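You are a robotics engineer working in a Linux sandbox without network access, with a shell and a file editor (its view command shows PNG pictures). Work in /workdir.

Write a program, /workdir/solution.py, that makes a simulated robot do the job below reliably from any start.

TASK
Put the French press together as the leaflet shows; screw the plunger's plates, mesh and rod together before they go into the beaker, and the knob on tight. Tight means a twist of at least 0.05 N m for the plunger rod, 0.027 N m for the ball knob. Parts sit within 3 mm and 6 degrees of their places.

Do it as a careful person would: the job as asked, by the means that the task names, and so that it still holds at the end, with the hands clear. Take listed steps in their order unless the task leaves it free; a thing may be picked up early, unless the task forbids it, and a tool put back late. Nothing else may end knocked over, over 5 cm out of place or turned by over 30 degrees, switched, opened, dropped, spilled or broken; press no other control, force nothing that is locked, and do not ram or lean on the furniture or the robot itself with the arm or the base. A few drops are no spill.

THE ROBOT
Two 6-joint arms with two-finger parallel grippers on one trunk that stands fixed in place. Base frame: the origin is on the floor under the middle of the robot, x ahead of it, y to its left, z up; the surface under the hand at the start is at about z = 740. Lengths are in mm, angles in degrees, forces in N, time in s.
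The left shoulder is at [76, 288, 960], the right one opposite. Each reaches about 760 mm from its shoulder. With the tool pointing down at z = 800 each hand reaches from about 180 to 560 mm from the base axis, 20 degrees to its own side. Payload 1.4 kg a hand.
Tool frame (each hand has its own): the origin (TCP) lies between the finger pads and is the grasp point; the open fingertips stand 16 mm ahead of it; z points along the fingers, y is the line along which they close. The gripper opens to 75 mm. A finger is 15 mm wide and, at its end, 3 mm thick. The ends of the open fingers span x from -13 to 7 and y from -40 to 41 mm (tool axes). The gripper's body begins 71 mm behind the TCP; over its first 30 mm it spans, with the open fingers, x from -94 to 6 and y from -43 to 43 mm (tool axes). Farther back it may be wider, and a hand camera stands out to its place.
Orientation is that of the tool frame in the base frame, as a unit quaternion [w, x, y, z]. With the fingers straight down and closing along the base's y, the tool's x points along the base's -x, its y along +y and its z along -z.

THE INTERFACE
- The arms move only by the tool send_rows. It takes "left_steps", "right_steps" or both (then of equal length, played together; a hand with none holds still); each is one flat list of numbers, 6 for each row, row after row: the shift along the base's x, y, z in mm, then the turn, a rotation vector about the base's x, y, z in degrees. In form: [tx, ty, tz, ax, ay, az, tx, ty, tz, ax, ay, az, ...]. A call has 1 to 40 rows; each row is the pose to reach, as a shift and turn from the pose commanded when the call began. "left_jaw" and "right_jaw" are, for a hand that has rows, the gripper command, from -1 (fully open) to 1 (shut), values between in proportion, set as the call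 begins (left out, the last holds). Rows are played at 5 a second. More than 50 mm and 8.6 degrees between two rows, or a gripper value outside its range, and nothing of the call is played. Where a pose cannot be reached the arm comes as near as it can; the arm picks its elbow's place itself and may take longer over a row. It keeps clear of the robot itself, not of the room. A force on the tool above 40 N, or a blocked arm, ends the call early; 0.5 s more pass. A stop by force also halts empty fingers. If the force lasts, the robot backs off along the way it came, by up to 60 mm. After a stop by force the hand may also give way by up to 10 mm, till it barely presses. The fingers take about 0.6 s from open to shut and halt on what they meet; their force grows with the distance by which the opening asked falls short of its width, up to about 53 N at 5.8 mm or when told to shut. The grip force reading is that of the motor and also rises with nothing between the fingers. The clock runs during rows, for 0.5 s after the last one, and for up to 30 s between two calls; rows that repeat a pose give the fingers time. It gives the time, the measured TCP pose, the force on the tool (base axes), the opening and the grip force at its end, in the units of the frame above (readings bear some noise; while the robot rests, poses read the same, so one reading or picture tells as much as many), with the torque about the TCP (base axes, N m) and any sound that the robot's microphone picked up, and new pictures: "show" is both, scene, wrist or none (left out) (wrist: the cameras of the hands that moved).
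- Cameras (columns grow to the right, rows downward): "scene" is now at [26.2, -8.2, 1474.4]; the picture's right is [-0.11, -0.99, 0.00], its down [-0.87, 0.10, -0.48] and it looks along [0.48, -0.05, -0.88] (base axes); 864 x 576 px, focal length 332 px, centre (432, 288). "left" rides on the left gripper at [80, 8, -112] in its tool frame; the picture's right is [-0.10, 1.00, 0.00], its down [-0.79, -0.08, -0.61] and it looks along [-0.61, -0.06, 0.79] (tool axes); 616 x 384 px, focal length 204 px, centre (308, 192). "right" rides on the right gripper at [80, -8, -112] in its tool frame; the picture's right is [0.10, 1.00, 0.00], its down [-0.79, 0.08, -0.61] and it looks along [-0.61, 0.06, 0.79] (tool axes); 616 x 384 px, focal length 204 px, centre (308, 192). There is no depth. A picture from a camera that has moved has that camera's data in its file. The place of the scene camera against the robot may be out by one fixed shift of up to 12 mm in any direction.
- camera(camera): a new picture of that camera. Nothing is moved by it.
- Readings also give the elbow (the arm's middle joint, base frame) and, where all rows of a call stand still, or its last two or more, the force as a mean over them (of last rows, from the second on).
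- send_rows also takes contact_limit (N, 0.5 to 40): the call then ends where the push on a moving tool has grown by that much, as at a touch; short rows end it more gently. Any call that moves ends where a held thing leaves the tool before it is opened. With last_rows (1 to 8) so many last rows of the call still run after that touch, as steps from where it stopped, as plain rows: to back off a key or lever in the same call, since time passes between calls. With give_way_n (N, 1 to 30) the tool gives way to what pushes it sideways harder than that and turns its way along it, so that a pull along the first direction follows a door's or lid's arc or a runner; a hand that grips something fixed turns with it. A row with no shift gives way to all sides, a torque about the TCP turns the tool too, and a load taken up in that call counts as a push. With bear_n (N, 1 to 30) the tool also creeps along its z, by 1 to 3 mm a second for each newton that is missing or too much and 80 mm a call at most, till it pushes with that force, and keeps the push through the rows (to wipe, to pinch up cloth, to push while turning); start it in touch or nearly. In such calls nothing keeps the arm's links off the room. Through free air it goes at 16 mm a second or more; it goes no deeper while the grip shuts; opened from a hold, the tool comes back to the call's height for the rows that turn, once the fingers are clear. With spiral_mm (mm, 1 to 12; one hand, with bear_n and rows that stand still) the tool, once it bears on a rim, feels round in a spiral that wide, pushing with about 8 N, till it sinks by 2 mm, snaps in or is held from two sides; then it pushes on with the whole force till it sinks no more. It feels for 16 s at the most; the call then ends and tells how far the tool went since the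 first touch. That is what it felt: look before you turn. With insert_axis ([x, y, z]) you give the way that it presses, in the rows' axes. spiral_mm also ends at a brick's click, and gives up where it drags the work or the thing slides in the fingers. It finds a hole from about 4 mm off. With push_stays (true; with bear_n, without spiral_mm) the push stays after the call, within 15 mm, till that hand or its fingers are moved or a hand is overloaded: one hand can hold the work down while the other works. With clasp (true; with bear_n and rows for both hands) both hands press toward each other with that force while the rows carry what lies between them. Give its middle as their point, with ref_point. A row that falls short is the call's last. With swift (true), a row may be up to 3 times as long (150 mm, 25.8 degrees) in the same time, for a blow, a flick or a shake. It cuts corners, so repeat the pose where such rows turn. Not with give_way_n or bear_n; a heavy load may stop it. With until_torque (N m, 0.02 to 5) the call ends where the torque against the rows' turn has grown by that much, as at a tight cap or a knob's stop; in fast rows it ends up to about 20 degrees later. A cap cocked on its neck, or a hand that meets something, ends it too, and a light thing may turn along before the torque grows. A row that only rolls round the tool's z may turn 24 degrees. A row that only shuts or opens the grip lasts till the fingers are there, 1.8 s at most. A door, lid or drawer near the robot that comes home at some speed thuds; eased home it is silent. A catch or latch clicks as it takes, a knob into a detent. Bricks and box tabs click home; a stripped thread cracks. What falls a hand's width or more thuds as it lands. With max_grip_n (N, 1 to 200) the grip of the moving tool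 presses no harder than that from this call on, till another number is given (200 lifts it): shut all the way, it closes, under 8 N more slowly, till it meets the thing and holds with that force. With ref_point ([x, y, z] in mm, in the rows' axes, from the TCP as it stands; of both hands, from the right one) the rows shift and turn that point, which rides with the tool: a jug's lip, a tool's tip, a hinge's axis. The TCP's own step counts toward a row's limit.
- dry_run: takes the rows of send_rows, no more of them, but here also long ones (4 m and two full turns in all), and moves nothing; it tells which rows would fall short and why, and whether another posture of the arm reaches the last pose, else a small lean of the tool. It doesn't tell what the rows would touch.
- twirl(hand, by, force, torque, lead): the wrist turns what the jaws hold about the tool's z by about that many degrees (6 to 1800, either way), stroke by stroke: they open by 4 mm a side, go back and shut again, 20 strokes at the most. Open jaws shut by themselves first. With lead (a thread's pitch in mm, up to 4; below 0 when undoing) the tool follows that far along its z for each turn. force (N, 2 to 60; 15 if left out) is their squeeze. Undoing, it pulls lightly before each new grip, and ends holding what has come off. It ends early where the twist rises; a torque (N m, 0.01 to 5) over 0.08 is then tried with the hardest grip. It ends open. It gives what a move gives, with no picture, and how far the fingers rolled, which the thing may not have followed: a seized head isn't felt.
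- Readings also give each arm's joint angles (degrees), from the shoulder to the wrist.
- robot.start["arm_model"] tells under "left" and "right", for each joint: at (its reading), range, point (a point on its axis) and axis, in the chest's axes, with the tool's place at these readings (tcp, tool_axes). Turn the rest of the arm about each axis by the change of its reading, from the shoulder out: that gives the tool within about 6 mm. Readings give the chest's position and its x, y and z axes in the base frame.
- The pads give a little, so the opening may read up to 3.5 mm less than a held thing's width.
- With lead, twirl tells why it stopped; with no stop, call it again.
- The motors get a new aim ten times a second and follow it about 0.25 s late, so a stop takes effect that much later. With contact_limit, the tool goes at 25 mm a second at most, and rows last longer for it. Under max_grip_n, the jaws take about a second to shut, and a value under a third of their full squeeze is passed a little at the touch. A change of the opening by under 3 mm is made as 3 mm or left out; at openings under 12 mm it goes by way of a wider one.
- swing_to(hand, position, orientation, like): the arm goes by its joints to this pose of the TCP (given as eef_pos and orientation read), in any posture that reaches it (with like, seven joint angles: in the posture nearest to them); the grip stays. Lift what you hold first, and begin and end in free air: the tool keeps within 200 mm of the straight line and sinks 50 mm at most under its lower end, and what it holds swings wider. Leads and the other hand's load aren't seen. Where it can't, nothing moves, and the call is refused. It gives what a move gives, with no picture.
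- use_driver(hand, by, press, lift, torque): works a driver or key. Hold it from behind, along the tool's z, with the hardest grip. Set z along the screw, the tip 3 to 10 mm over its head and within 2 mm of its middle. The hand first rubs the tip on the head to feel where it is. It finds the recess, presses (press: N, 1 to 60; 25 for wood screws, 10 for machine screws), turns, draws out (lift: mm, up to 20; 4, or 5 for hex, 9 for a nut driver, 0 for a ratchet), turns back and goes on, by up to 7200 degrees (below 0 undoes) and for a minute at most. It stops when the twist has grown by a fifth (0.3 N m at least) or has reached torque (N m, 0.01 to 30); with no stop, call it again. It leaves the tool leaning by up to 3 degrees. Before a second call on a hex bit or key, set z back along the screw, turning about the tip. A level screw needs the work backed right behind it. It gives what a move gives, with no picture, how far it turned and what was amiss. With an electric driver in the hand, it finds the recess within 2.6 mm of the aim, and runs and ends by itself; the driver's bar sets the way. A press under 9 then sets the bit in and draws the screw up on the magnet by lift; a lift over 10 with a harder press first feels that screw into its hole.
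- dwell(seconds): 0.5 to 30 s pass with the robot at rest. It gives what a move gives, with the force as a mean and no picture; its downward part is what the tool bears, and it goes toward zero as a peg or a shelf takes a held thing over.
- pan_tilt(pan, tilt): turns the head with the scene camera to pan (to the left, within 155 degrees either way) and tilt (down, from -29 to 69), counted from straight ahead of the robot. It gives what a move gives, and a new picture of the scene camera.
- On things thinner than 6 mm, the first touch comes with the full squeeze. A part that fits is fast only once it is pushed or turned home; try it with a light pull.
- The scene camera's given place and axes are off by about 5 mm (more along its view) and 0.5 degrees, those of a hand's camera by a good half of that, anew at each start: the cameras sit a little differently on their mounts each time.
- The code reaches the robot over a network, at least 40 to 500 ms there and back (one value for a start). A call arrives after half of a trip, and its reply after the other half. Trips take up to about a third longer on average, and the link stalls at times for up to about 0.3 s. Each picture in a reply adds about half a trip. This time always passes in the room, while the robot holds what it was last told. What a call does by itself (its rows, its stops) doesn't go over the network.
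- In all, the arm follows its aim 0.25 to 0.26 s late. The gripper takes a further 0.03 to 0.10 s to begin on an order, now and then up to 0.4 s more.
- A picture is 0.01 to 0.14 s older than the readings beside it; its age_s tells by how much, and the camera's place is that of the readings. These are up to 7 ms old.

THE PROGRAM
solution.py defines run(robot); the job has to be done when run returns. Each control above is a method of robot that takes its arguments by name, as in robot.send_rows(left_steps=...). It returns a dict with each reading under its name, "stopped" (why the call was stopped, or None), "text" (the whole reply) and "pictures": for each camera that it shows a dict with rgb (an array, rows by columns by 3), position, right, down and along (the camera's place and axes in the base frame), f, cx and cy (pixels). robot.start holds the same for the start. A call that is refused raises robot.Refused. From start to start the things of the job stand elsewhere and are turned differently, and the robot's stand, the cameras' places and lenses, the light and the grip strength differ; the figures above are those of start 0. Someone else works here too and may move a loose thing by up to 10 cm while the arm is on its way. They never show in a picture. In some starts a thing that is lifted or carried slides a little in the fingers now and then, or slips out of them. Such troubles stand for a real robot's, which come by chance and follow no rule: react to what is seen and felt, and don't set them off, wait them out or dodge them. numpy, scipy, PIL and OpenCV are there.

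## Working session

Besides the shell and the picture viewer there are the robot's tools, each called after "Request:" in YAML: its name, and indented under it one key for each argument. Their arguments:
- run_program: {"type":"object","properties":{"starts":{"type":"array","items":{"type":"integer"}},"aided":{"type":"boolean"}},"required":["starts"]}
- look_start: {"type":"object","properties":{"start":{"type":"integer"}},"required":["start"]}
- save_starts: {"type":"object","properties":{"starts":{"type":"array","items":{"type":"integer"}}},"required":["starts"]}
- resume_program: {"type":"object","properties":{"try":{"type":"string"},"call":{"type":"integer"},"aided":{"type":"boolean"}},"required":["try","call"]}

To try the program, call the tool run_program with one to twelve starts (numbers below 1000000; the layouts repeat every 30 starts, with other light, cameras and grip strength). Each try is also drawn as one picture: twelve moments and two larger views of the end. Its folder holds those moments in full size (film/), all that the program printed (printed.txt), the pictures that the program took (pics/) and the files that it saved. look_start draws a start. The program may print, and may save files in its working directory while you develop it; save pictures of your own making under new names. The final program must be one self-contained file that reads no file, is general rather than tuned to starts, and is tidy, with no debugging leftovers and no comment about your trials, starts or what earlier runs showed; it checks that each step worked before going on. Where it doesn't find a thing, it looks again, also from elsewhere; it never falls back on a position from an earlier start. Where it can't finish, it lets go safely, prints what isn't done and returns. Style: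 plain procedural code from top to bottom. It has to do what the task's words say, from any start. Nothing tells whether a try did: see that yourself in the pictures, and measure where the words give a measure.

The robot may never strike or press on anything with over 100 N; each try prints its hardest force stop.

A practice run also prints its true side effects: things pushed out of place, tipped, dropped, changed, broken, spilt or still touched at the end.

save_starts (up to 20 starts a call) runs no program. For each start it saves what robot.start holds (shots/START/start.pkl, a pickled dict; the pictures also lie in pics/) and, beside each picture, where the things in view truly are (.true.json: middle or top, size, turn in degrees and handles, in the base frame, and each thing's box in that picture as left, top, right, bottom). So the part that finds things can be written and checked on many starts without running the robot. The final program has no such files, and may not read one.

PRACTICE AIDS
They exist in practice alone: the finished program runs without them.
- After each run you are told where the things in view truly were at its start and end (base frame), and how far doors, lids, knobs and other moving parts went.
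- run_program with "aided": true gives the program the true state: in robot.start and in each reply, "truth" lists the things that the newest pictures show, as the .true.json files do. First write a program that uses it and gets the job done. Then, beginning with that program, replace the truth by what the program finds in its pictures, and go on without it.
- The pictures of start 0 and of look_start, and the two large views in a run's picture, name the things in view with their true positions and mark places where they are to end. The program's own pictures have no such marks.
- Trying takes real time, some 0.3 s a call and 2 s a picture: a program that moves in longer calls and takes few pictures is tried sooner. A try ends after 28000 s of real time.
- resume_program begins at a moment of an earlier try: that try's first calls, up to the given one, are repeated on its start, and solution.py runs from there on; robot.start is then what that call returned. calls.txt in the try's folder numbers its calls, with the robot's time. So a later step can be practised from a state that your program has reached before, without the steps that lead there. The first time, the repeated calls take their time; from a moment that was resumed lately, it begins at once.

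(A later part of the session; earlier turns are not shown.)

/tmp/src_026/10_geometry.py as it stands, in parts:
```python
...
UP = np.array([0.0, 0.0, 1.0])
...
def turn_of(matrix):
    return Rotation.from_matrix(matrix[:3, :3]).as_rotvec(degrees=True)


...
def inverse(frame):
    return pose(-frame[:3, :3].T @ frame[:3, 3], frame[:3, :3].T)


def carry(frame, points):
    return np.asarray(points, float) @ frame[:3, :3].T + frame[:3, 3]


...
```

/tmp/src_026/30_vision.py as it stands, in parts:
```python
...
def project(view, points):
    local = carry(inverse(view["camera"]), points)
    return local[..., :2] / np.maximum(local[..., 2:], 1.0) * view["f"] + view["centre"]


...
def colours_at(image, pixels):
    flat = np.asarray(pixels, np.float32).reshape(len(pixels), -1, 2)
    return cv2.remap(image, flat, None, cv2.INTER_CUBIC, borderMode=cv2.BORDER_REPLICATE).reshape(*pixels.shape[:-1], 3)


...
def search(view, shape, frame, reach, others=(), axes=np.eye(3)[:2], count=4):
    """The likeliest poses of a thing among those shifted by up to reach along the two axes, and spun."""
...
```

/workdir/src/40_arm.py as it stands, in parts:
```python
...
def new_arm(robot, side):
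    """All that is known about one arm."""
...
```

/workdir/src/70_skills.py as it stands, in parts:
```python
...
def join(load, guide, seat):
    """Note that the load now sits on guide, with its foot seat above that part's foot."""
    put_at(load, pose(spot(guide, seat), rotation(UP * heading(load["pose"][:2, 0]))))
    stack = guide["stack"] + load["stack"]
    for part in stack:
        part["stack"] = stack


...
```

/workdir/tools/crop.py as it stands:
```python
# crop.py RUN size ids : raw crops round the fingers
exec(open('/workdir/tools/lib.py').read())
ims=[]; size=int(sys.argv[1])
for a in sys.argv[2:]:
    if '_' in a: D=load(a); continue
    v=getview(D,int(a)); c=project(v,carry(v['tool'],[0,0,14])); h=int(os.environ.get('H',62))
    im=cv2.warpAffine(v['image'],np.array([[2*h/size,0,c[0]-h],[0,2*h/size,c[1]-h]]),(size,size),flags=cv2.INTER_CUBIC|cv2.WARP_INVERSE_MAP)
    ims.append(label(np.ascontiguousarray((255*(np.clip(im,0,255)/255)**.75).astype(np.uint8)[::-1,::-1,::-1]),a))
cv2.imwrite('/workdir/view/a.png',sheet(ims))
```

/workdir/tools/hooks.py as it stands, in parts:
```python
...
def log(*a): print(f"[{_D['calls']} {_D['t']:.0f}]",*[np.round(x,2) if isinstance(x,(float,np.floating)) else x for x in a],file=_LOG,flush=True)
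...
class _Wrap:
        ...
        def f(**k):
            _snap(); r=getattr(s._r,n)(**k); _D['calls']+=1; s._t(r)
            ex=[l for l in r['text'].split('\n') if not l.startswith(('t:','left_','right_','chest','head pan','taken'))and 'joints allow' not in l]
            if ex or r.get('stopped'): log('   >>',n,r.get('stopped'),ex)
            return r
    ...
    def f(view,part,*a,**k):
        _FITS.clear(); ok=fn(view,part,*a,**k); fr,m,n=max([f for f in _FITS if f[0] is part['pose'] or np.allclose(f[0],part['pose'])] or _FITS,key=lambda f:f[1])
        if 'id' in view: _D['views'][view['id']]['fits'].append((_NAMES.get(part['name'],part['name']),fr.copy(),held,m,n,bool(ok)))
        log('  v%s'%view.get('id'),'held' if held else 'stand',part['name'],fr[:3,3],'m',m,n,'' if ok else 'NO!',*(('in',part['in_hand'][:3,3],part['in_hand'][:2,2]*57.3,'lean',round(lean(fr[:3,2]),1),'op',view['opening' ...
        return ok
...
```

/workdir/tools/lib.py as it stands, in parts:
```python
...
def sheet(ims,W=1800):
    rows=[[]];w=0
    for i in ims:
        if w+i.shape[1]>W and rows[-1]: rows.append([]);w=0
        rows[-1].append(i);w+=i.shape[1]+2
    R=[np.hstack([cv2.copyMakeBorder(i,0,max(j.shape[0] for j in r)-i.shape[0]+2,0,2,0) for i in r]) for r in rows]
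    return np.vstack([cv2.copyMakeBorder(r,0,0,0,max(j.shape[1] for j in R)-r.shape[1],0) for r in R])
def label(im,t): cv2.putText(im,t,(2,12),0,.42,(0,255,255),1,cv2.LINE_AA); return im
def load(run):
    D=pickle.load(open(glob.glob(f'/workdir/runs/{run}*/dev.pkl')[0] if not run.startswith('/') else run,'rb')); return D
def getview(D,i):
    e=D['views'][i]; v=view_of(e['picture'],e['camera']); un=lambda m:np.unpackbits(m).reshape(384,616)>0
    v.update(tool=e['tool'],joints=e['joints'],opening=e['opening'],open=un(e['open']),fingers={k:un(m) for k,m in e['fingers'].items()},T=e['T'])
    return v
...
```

View /workdir/view/a.png

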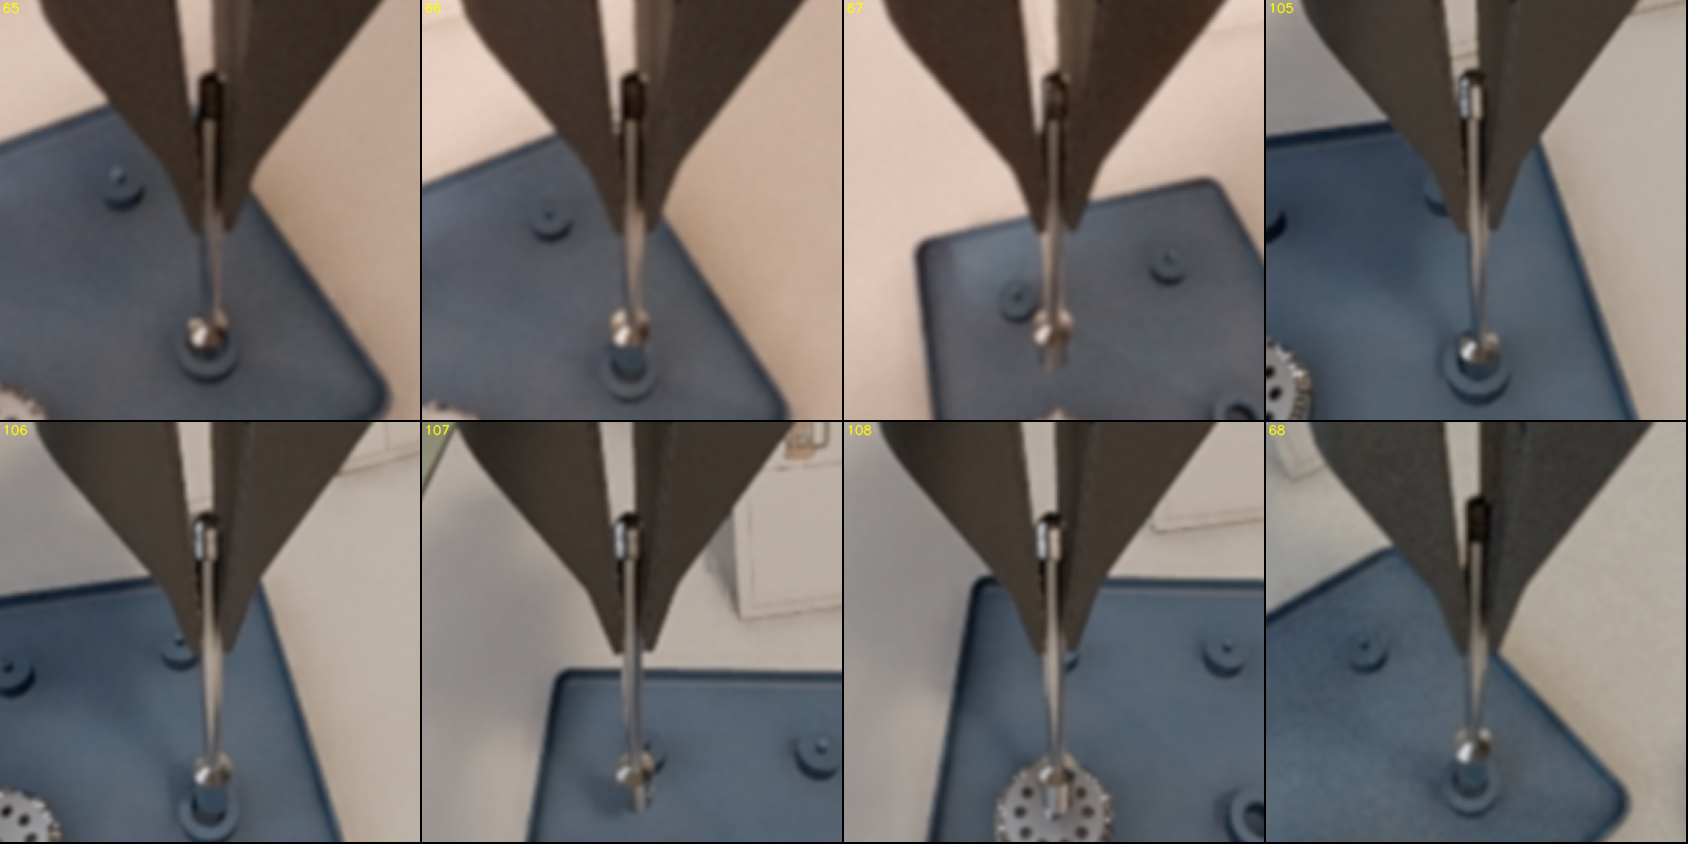

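```bash
cd /workdir; cat > /tmp/felt.py <<'E'
exec(open('/workdir/tools/lib.py').read())
import sys,re
for run in sorted(glob.glob('/workdir/runs/%s*'%sys.argv[1])):
    L=open(run+'/log.txt').read().split('\n'); D=pickle.load(open(run+'/dev.pkl','rb'))
    out=[]; part=None; felt=[]; ez=None; inz=None
    for l in L:
        m=re.search(r' take (\S+)',l)
        if m: part=m.group(1); felt=[]
        m=re.search(r'v(\d+) held',l)
        if m:
            v=D['views'][int(m.group(1))]
            for n,fr,h,mm,c,ok in v['fits']:
                if h: ez=fr[2,3]-v['T'][n]['foot_top_z'][0]; inz=carry(inverse(v['tool']),fr[:3,3])[2]
        m=re.search(r'feel_down .* (\S+) $',l)
        if m: felt.append(float(m.group(1)))
        if ('let_go' in l or '!!!' in l) and felt and part in('beaker','collar','lid','rod','knob'):
            nom=dict(beaker=10,collar=118.5,lid=18,knob=49.5,rod=13 if len(felt)>2 else 12)[part]
            out.append(f"{part} {(felt[0] if part=='knob' else felt[-1])-nom:.1f} (e{ez:.1f} in{inz:.0f})"); felt=[]
            if '!!!' in l: break
    print(os.path.basename(run)[4:],' '.join(out))
E
python3 /tmp/felt.py 027
```

```text
start0 beaker 0.7 (e0.8 in117) rod -0.5 (e-0.9 in124) rod 1.4 (e1.3 in113) collar 1.0 (e0.9 in31) lid 2.7 (e1.3 in20) knob 1.4 (e0.2 in16)
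start11 beaker 1.9 (e4.2 in108) rod -0.5 (e-0.4 in123) rod 1.9 (e2.3 in107) collar 4.1 (e3.8 in31) lid 4.0 (e5.0 in23) knob 3.6 (e2.9 in17)
start12 beaker 0.3 (e1.2 in116) rod 1.4 (e1.1 in123) rod 5.3 (e3.7 in108)
start16 beaker -0.0 (e0.9 in113) rod -0.5 (e-0.5 in130)
start18 beaker 0.6 (e1.5 in115)
start22 beaker 1.0 (e1.3 in116) rod 0.2 (e-0.2 in127) rod 120.3 (e6.9 in102)
start27 beaker 0.1 (e0.4 in115) rod -2.2 (e-2.4 in126) rod 1.0 (e0.8 in112) collar 0.7 (e-1.1 in31) lid 5.0 (e1.2 in18)
start28 beaker 2.9 (e0.5 in105) rod -0.4 (e-0.1 in125) rod 1.7 (e2.2 in108) collar 5.5 (e1.1 in28)
start3 beaker 0.1 (e1.2 in116) rod -1.1 (e-1.3 in125) rod 1.8 (e1.4 in109) collar 1.8 (e2.0 in32) lid 1.1 (e0.7 in20) knob 1.3 (e8.3 in13)
start4 beaker 0.4 (e1.4 in114) rod -0.8 (e-0.8 in124) rod 1.6 (e1.6 in106) collar 3.3 (e3.1 in30) lid 4.4 (e1.9 in20)
start5 beaker 0.8 (e1.7 in113) rod -8.8 (e-25.2 in149)
start9 beaker -1.7 (e-1.2 in118) rod -5.8 (e-12.2 in137)
```

```bash
cd /workdir; W=150 tools/L 027_start22 | awk '/SCREW_ROD/{f=1} f' | sed -n '5,52p' | cut -d' ' -f3- | awk '{ if ($2=="held") print $1,$2,$4,$5,$6,$8,"in",$11,$12,$13,$14,$15,"lean",$17,$20,$21,$22,$23,$24; else print}' | cut -c1-120
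```

```text
v95 stand rod [331.4 196.4 762.] m 0.73 170 y -102 dz 0.4 | 334 202 762 t0 y3
v96 held [331.3 195.7 762.] 0.81 in [21.4 0.3 111.] [-12.2 0.] lean 0 | 334 202 762 t0
take rod 
v97 held [326.8 198.2 799.6] 0.81 in [21.5 0.4 110.8] [-12.2 0.] lean 0.9 | 330 203 799 t1
best_stance pitch 12 twist 0
v98 held [323.4 -51.9 917.4] 0.77 in [21.5 0.5 110.6] [-12.3 -0.] lean 2.8 | 323 -42 917 t3
v98 stand frame [301.3 -31.1 740.] m 0.66 274 y -179 dz -1.3 | 305 -24 740 t0 y-176
v99 held [300.1 -29. 898.9] 0.75 in [21.5 0.4 110.5] [-12.3 0.] lean 1 | 303 -23 898 t1
v99 stand frame [302.4 -31. 740.] m 0.58 242 y -179 dz -0.5 | 305 -24 740 t0 y-176
v100 held [302. -31.7 894.4] 0.76 in [21.5 0.4 110.5] [-12.3 -0.] lean 0.7 | 304 -26 894 t1
v100 stand frame [302.6 -30.8 740.] m 0.65 253 y -179 dz -0.7 | 305 -24 740 t0 y-176
v101 held [302. -32.1 897.6] 0.77 in [21.5 0.4 110.5] [-12.3 0.] lean 0.5 | 304 -26 897 t1
v101 stand frame [302.4 -30.7 740.] m 0.65 258 y -179 dz -0.9 | 305 -24 740 t0 y-176
v102 held [302. -32. 897.7] 0.75 in [21.5 0.4 110.4] [-12.3 0.] lean 0.5 | 304 -26 897 t1
v102 stand frame [302.4 -30.7 740.] m 0.63 258 y -179 dz -0.5 | 305 -24 740 t0 y-176
v103 held [302. -32.1 897.9] 0.76 in [21.5 0.4 110.4] [-12.3 0.] lean 0.5 | 304 -26 897 t1
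v103 stand frame [302.4 -30.7 740.] m 0.66 259 y -179 dz -0.9 | 305 -24 740 t0 y-176
feel_down frame 124.47 
v104 held [302.6 -32.6 899.] 0.79 in [22.4 0.6 106.7] [-12.2 0.] lean 0.1 | 305 -28 895 t0
v104 stand frame [302.4 -30.4 740.] m 0.64 261 y -178 dz -1.8 | 305 -24 740 t0 y-176
v105 held [302.2 -31.1 895.5] 0.8 in [22.2 0.5 107.4] [-12. 0.] lean 0.3 | 304 -27 892 t1
v105 stand frame [303. -30.1 740.] m 0.64 259 y -178 dz -0.9 | 305 -24 740 t0 y-176
v106 held [301.8 -30.5 896.] 0.79 in [22.2 0.5 107.5] [-12. 0.] lean 0.4 | 304 -26 893 t1
v106 stand frame [303. -30.4 740.] m 0.66 251 y -178 dz -0.8 | 305 -24 740 t0 y-176
v107 held [302.3 -31.7 897.3] 0.8 in [22.1 0.5 107.6] [-12. 0.] lean 0.1 | 304 -27 894 t0
v107 stand frame [302.6 -30.4 740.] m 0.63 259 y -178 dz -1.1 | 305 -24 740 t0 y-176
v108 held [302.8 -31.8 897.9] 0.81 in [22.2 0.5 107.5] [-12. 0.] lean 0.1 | 305 -27 895 t0
v108 stand frame [302.9 -30.2 740.] m 0.64 259 y -178 dz -1.6 | 305 -24 740 t0 y-176
feel_down frame 127.25 
v109 held [303. -31.8 898.8] 0.8 in [23.1 0.5 104.1] [-11.8 0.1] lean 0.2 | 306 -28 893 t0
v109 stand frame [303. -30.2 740.] m 0.65 262 y -178 dz -1.6 | 305 -24 740 t0 y-176
v110 held [303.4 -32.3 897.5] 0.8 in [22.8 0.6 104.8] [-11.6 0.1] lean 0.2 | 306 -29 892 t0
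v110 stand frame [302.9 -30. 740.] m 0.67 263 y -178 dz -1.7 | 305 -24 740 t0 y-176
v111 held [303.6 -32.5 897.2] 0.77 in [22.7 0.6 105.1] [-11.6 0.1] lean 0.3 | 306 -29 892 t0
v111 stand frame [303. -30. 740.] m 0.67 264 y -178 dz -2.1 | 305 -24 740 t0 y-176
v112 held [303.8 -32.7 896.6] 0.78 in [22.6 0.6 105.8] [-11.4 0.1] lean 0.4 | 306 -29 892 t0
v112 stand frame [302.9 -30. 740.] m 0.68 265 y -178 dz -2 | 305 -24 740 t0 y-176
v113 held [303. -31.8 895.7] 0.81 in [22.4 0.6 106.2] [-11.3 0.1] lean 0.3 | 306 -28 891 t1
v113 stand frame [302.9 -30.3 740.] m 0.67 259 y -178 dz -1.5 | 305 -24 740 t0 y-176
feel_down frame 128.96 
v114 held [301.9 -30.7 895.8] 0.78 in [23.5 0.6 102.5] [-11.3 0.2] lean 0.2 | 306 -28 888 t1
v114 stand frame [302.7 -30.4 740.] m 0.69 257 y -178 dz -2.2 | 305 -24 740 t0 y-176
v115 held [301.7 -30.2 895.1] 0.8 in [23.4 0.6 103.] [-11.2 0.2] lean 0.1 | 306 -28 887 t1
v115 stand frame [302.7 -30.7 740.] m 0.66 255 y -178 dz -1.2 | 305 -24 740 t0 y-176
v116 held [301.7 -31.3 896.5] 0.76 in [23.2 0.6 103.5] [-11.1 0.2] lean 0.3 | 306 -28 889 t1
v116 stand frame [302.5 -31.4 740.] m 0.66 258 y -178 dz -1.7 | 305 -24 740 t0 y-176
v117 held [301.9 -31.5 896.2] 0.78 in [23.1 0.6 103.9] [-11. 0.2] lean 0.4 | 306 -28 889 t1
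v117 stand frame [302.8 -31.1 740.] m 0.65 258 y -178 dz -2.1 | 305 -24 740 t0 y-176
```

```bash
cd /workdir; grep -n "v9[9] held\|v10[0-8] held" runs/027_start22/log.txt | cut -c1-40; python3 - <<'E'
exec(open('/workdir/tools/lib.py').read())
D=load('027_start22')
for i in range(99,109):
    v=D['views'][i]; f={x[0]:x[1] for x in v['fits']}
    print(i,v['call'],v['tool'][:3,3],carry(f['plunger rod'],UP*-18),carry(f['copper frame'],UP*135),f['copper frame'][:3,3],v['joints'])
E
sed -n '1,3p' runs/027_start22/calls.txt | cut -c1-200
```

```text
174:[305 711]   v99 held rod [300.1 -29.
176:[310 716]   v100 held rod [302.  -31
178:[313 719]   v101 held rod [302.  -32
180:[314 719]   v102 held rod [302.  -32
182:[315 719]   v103 held rod [302.  -32
185:[327 734]   v104 held rod [302.6 -32
187:[329 737]   v105 held rod [302.2 -31
189:[334 742]   v106 held rod [301.8 -30
191:[337 745]   v107 held rod [302.3 -31
193:[338 745]   v108 held rod [302.8 -31
99 305 [ 299.32  -28.6  1011.54] [299.9  -28.71 880.94] [302.38 -30.94 875.  ] [302.37 -30.97 740.  ] [54.42 28.4  59.91 76.43 88.98 -0.05]
100 310 [ 300.85  -30.86 1007.  ] [301.82 -31.56 876.45] [302.58 -30.79 875.  ] [302.56 -30.82 740.  ] [54.43 28.48 60.85 75.09 88.97  0.01]
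101 313 [ 300.69  -30.92 1010.19] [301.87 -31.94 879.64] [302.46 -30.71 875.  ] [302.45 -30.74 740.  ] [54.44 28.49 60.1  75.66 88.98  0.03]
102 314 [ 300.7   -30.92 1010.21] [301.88 -31.91 879.72] [302.45 -30.71 875.  ] [302.43 -30.74 740.  ] [54.44 28.48 60.1  75.66 88.98  0.03]
103 315 [ 300.7   -30.93 1010.32] [301.87 -31.96 879.85] [302.45 -30.71 875.  ] [302.43 -30.74 740.  ] [54.44 28.49 60.07 75.68 88.98  0.03]
104 327 [ 301.86  -32.36 1008.  ] [302.61 -32.55 880.99] [302.4  -30.36 875.  ] [302.38 -30.38 740.  ] [54.43 28.46 60.66 74.8  88.98  0.02]
105 329 [ 301.69  -31.19 1005.22] [302.17 -31.07 877.51] [303.   -30.11 875.  ] [302.98 -30.13 740.  ] [54.36 28.41 61.39 74.49 88.97 -0.03]
106 334 [ 301.34  -30.74 1005.8 ] [301.67 -30.47 878.01] [303.02 -30.39 875.  ] [302.99 -30.41 740.  ] [54.36 28.45 61.17 74.8  88.95 -0.04]
107 337 [ 301.5   -31.48 1007.1 ] [302.23 -31.66 879.25] [302.66 -30.36 875.  ] [302.64 -30.39 740.  ] [54.41 28.44 60.9  74.84 88.98 -0.05]
108 338 [ 301.96  -31.48 1007.67] [302.79 -31.84 879.87] [302.9  -30.18 875.  ] [302.87 -30.2  740.  ] [54.35 28.42 60.79 74.85 88.97 -0.06]
1 2.1 s send_rows
2 4.2 s send_rows
3 5.5 s pan_tilt
```

```bash
cd /workdir; python3 - <<'E'
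import pickle
s=pickle.load(open('shots/22/start.pkl','rb'))
for k in ['left_eef_pos','left_orientation','left_joint angles']: print(k,s[k])
p=s['pictures']['left']; print({k:v for k,v in p.items() if k!='rgb'})
E
sed -n '305,316p' runs/027_start22/calls.txt | cut -c1-200
```

```text
left_eef_pos [302.5, 393.6, 980.2]
left_orientation [-0.003, -0.001, 1.0, 0.006]
left_joint angles [-17.7, 6.4, 0.0, 97.8, 75.8, 90.8, -17.6]
{'position': array([ 221.8,  400.2, 1091.9]), 'right': array([0.0964, 0.9953, 0.0106]), 'down': array([ 0.7902, -0.083 ,  0.6072]), 'along': array([ 0.6052, -0.0502, -0.7944]), 'f': 203.6, 'cx': 308.0, 'cy': 192.0, 'age_s': 0.046}
305 711.1 s camera
306 712.9 s send_rows
307 714.0 s send_rows
308 715.0 s send_rows
309 716.1 s send_rows
310 716.3 s camera
311 718.2 s send_rows
312 719.3 s send_rows
313 719.5 s camera
314 720.5 s camera
315 721.5 s camera
316 723.4 s send_rows
```

```bash
cd /workdir; python3 - <<'E'
exec(open('/workdir/tools/lib.py').read())
np.set_printoptions(precision=3)
class R: pass
for side in('left','right'):
    M=[]
    for i in range(30):
        r=R(); r.start=pickle.load(open(f'shots/{i}/start.pkl','rb')); a=new_arm(r,side); M.append(a['given_mount'])
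    ref=M[0]; A=np.array([np.r_[m[:3,3],turn_of(m@inverse(ref))] for m in M])
    print(side,A.mean(0),A.std(0),np.abs(A-A.mean(0)).max(0))
E
```

```text
left [  79.985    7.959 -111.029    0.012    0.089    0.018] [0.828 0.824 0.203 0.056 0.068 0.068] [1.509 1.635 0.644 0.172 0.153 0.169]
right [  80.123   -7.688 -111.524    0.021    0.065    0.035] [0.878 0.768 0.166 0.063 0.063 0.062] [1.423 1.583 0.336 0.147 0.166 0.164]
```

```bash
cd /workdir; cat > /tmp/cap.py <<'E'
exec(open('/workdir/tools/lib.py').read())
ims=[]
for run in sorted(glob.glob('/workdir/runs/027*')):
    D=pickle.load(open(run+'/dev.pkl','rb')); first=None; prev=-9; out=[]
    for i,e in enumerate(D['views']):
        for n,fr,held,m,c,ok in e['fits']:
            if held and n=='plunger rod':
                if i-prev>3: first=inverse(e['tool'])@fr; k=0
                prev=i; k+=1
                if k>4: continue
                v=getview(D,i); f=v['tool']@first
                h=np.arange(125,172,0.25); across=np.arange(-5,5.1,.25)
                pts=carry(f,h[:,None]*UP)[:,None]+across[None,:,None]*v['tool'][:3,1]
                im=colours_at(v['image'],project(v,pts))[::-1]
                im=np.ascontiguousarray((255*(np.clip(im,0,255)/255)**.6).astype(np.uint8)[...,::-1]); im[int((172-155)*4),:6]=(0,0,255); im[int((172-146)*4),:6]=(0,0,255)
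                if k==1: label(im,run[-2:])
                ims.append(im)
cv2.imwrite('/workdir/view/a.png',sheet(ims,1400))
E
python3 /tmp/cap.py
```

```text
(no output)
```

View /workdir/view/a.png

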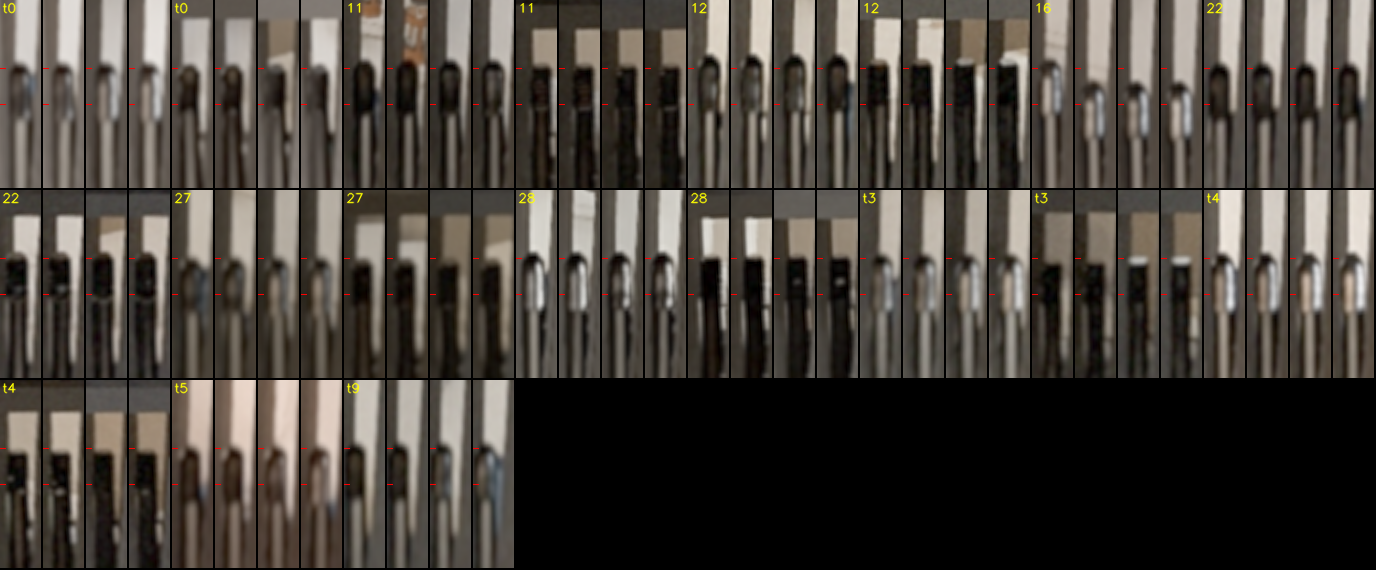

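```bash
cd /workdir; H=130 python3 tools/crop.py 400 027_start18 53 54 55 56; python3 - <<'E'
exec(open('/workdir/tools/lib.py').read())
D=load('027_start18')
for i in (53,54,55): 
    v=D['views'][i]; print(i,v['call'],v['tool'][:3,3],[(n,v['T'][n]['centre'],v['T'][n]['tilt']) for n in ('mesh disc','bottom plate','plunger rod')])
E
sed -n '165,173p' runs/027_start18/calls.txt | cut -c1-200
```

```text
53 165 [394.2  235.11 785.91] [('mesh disc', [401.0, 237.0, 781.0], 15), ('bottom plate', [404.0, 240.0, 759.0], 0), ('plunger rod', [405.0, 150.0, 821.0], 0)]
54 168 [393.18 235.94 831.77] [('mesh disc', [400.0, 237.0, 772.0], 43), ('bottom plate', [404.0, 240.0, 759.0], 0), ('plunger rod', [405.0, 150.0, 821.0], 0)]
55 175 [389.25 246.49 817.31] [('mesh disc', [-142.0, 173.0, 47.0], 0), ('bottom plate', [381.0, 245.0, 759.0], 0), ('plunger rod', [401.0, 143.0, 822.0], 6)]
165 351.2 s camera
166 353.2 s send_rows
167 354.8 s send_rows
168 357.0 s send_rows
169 362.9 s send_rows
170 364.7 s send_rows
171 366.7 s send_rows
172 369.0 s send_rows
173 370.8 s send_rows
```

View /workdir/view/a.png

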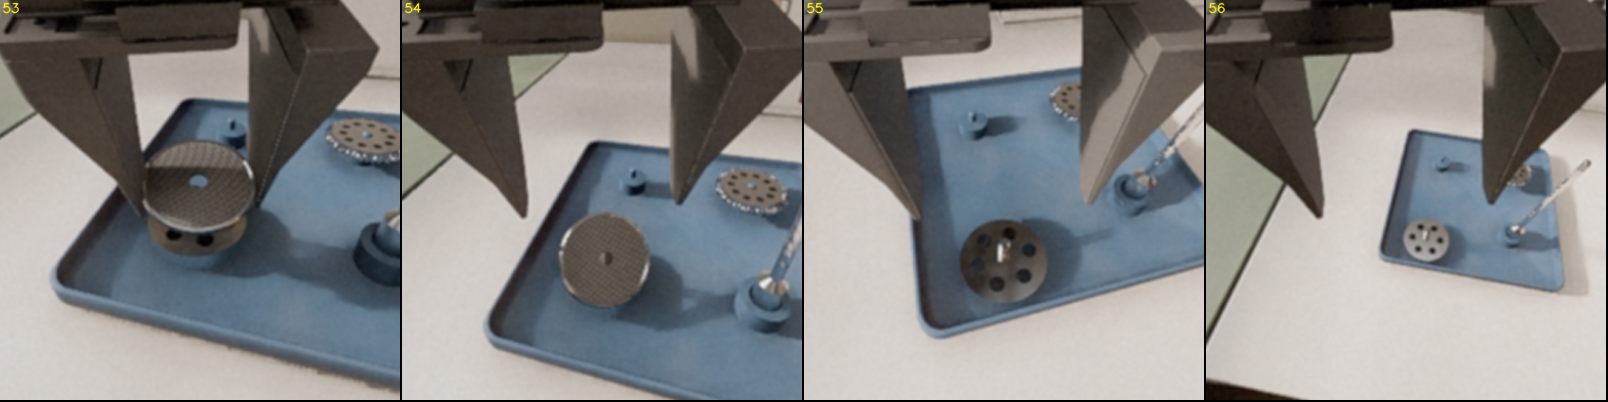

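```bash
cd /workdir; grep -c pat_down runs/027*/log.txt | tr '\n' ' ' | sed 's/runs.027_start//g; s/.log.txt//g'; echo; for r in runs/027_*; do echo -n "$(basename $r | cut -c5-): "; awk '/grip_at rod/{pre=$8} /the torque grew/{s=$0; sub(/.*stopped in row /,"",s); sub(/ .*/,"",s); row=s} / tighten rod/{printf "%s>%s(%s,row%s) ",pre,$9,$7,row; row=""} /grip_at knob/{pre=$9} / tighten knob/{printf "K %s>%s(%s,row%s) ",pre,$10,$6,row; row=""}' $r/log.txt; echo; done; grep -m2 "torque grew" runs/027_start16/log.txt | cut -c1-400
```

```text
0:0 11:0 12:0 16:0 18:0 22:0 27:0 28:0 3:0 4:0 5:0 9:0 
start0: 15>3(True,row) 3>0(True,row) K 10>-7(True,row14) K -7>-8(True,row4) 
start11: 4>0(True,row5) 0>-4(True,row4) K -47>-58(True,row10) K -59>-61(True,row4) 
start12: 11>-1(True,row9) -1>-5(True,row4) 
start16: 21>9(True,row9) 9>6(True,row4) 6>4(True,row4) 4>3(True,row4) 2>1(True,row4) 2>1(True,row4) 
start18: 
start22: 13>0(True,row) 0>-3(True,row) 
start27: 1>-2(True,row4) -1>-5(True,row5) 
start28: 7>1(True,row5) 1>-4(True,row5) 
start3: 9>5(True,row5) 5>2(True,row5) 
start4: 17>6(True,row9) 6>-1(True,row8) 
start5: 
start9: 
[490 834]    >> send_rows stopped in row 9 (left hand): the torque grew by the amount asked; the commanded pose is now the measured one ['stopped in row 9 (left hand): the torque grew by the amount asked; the commanded pose is now the measured one']
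[497 845]    >> send_rows stopped in row 4 (left hand): the torque grew by the amount asked; the commanded pose is now the measured one ['stopped in row 4 (left hand): the torque grew by the amount asked; the commanded pose is now the measured one']
```

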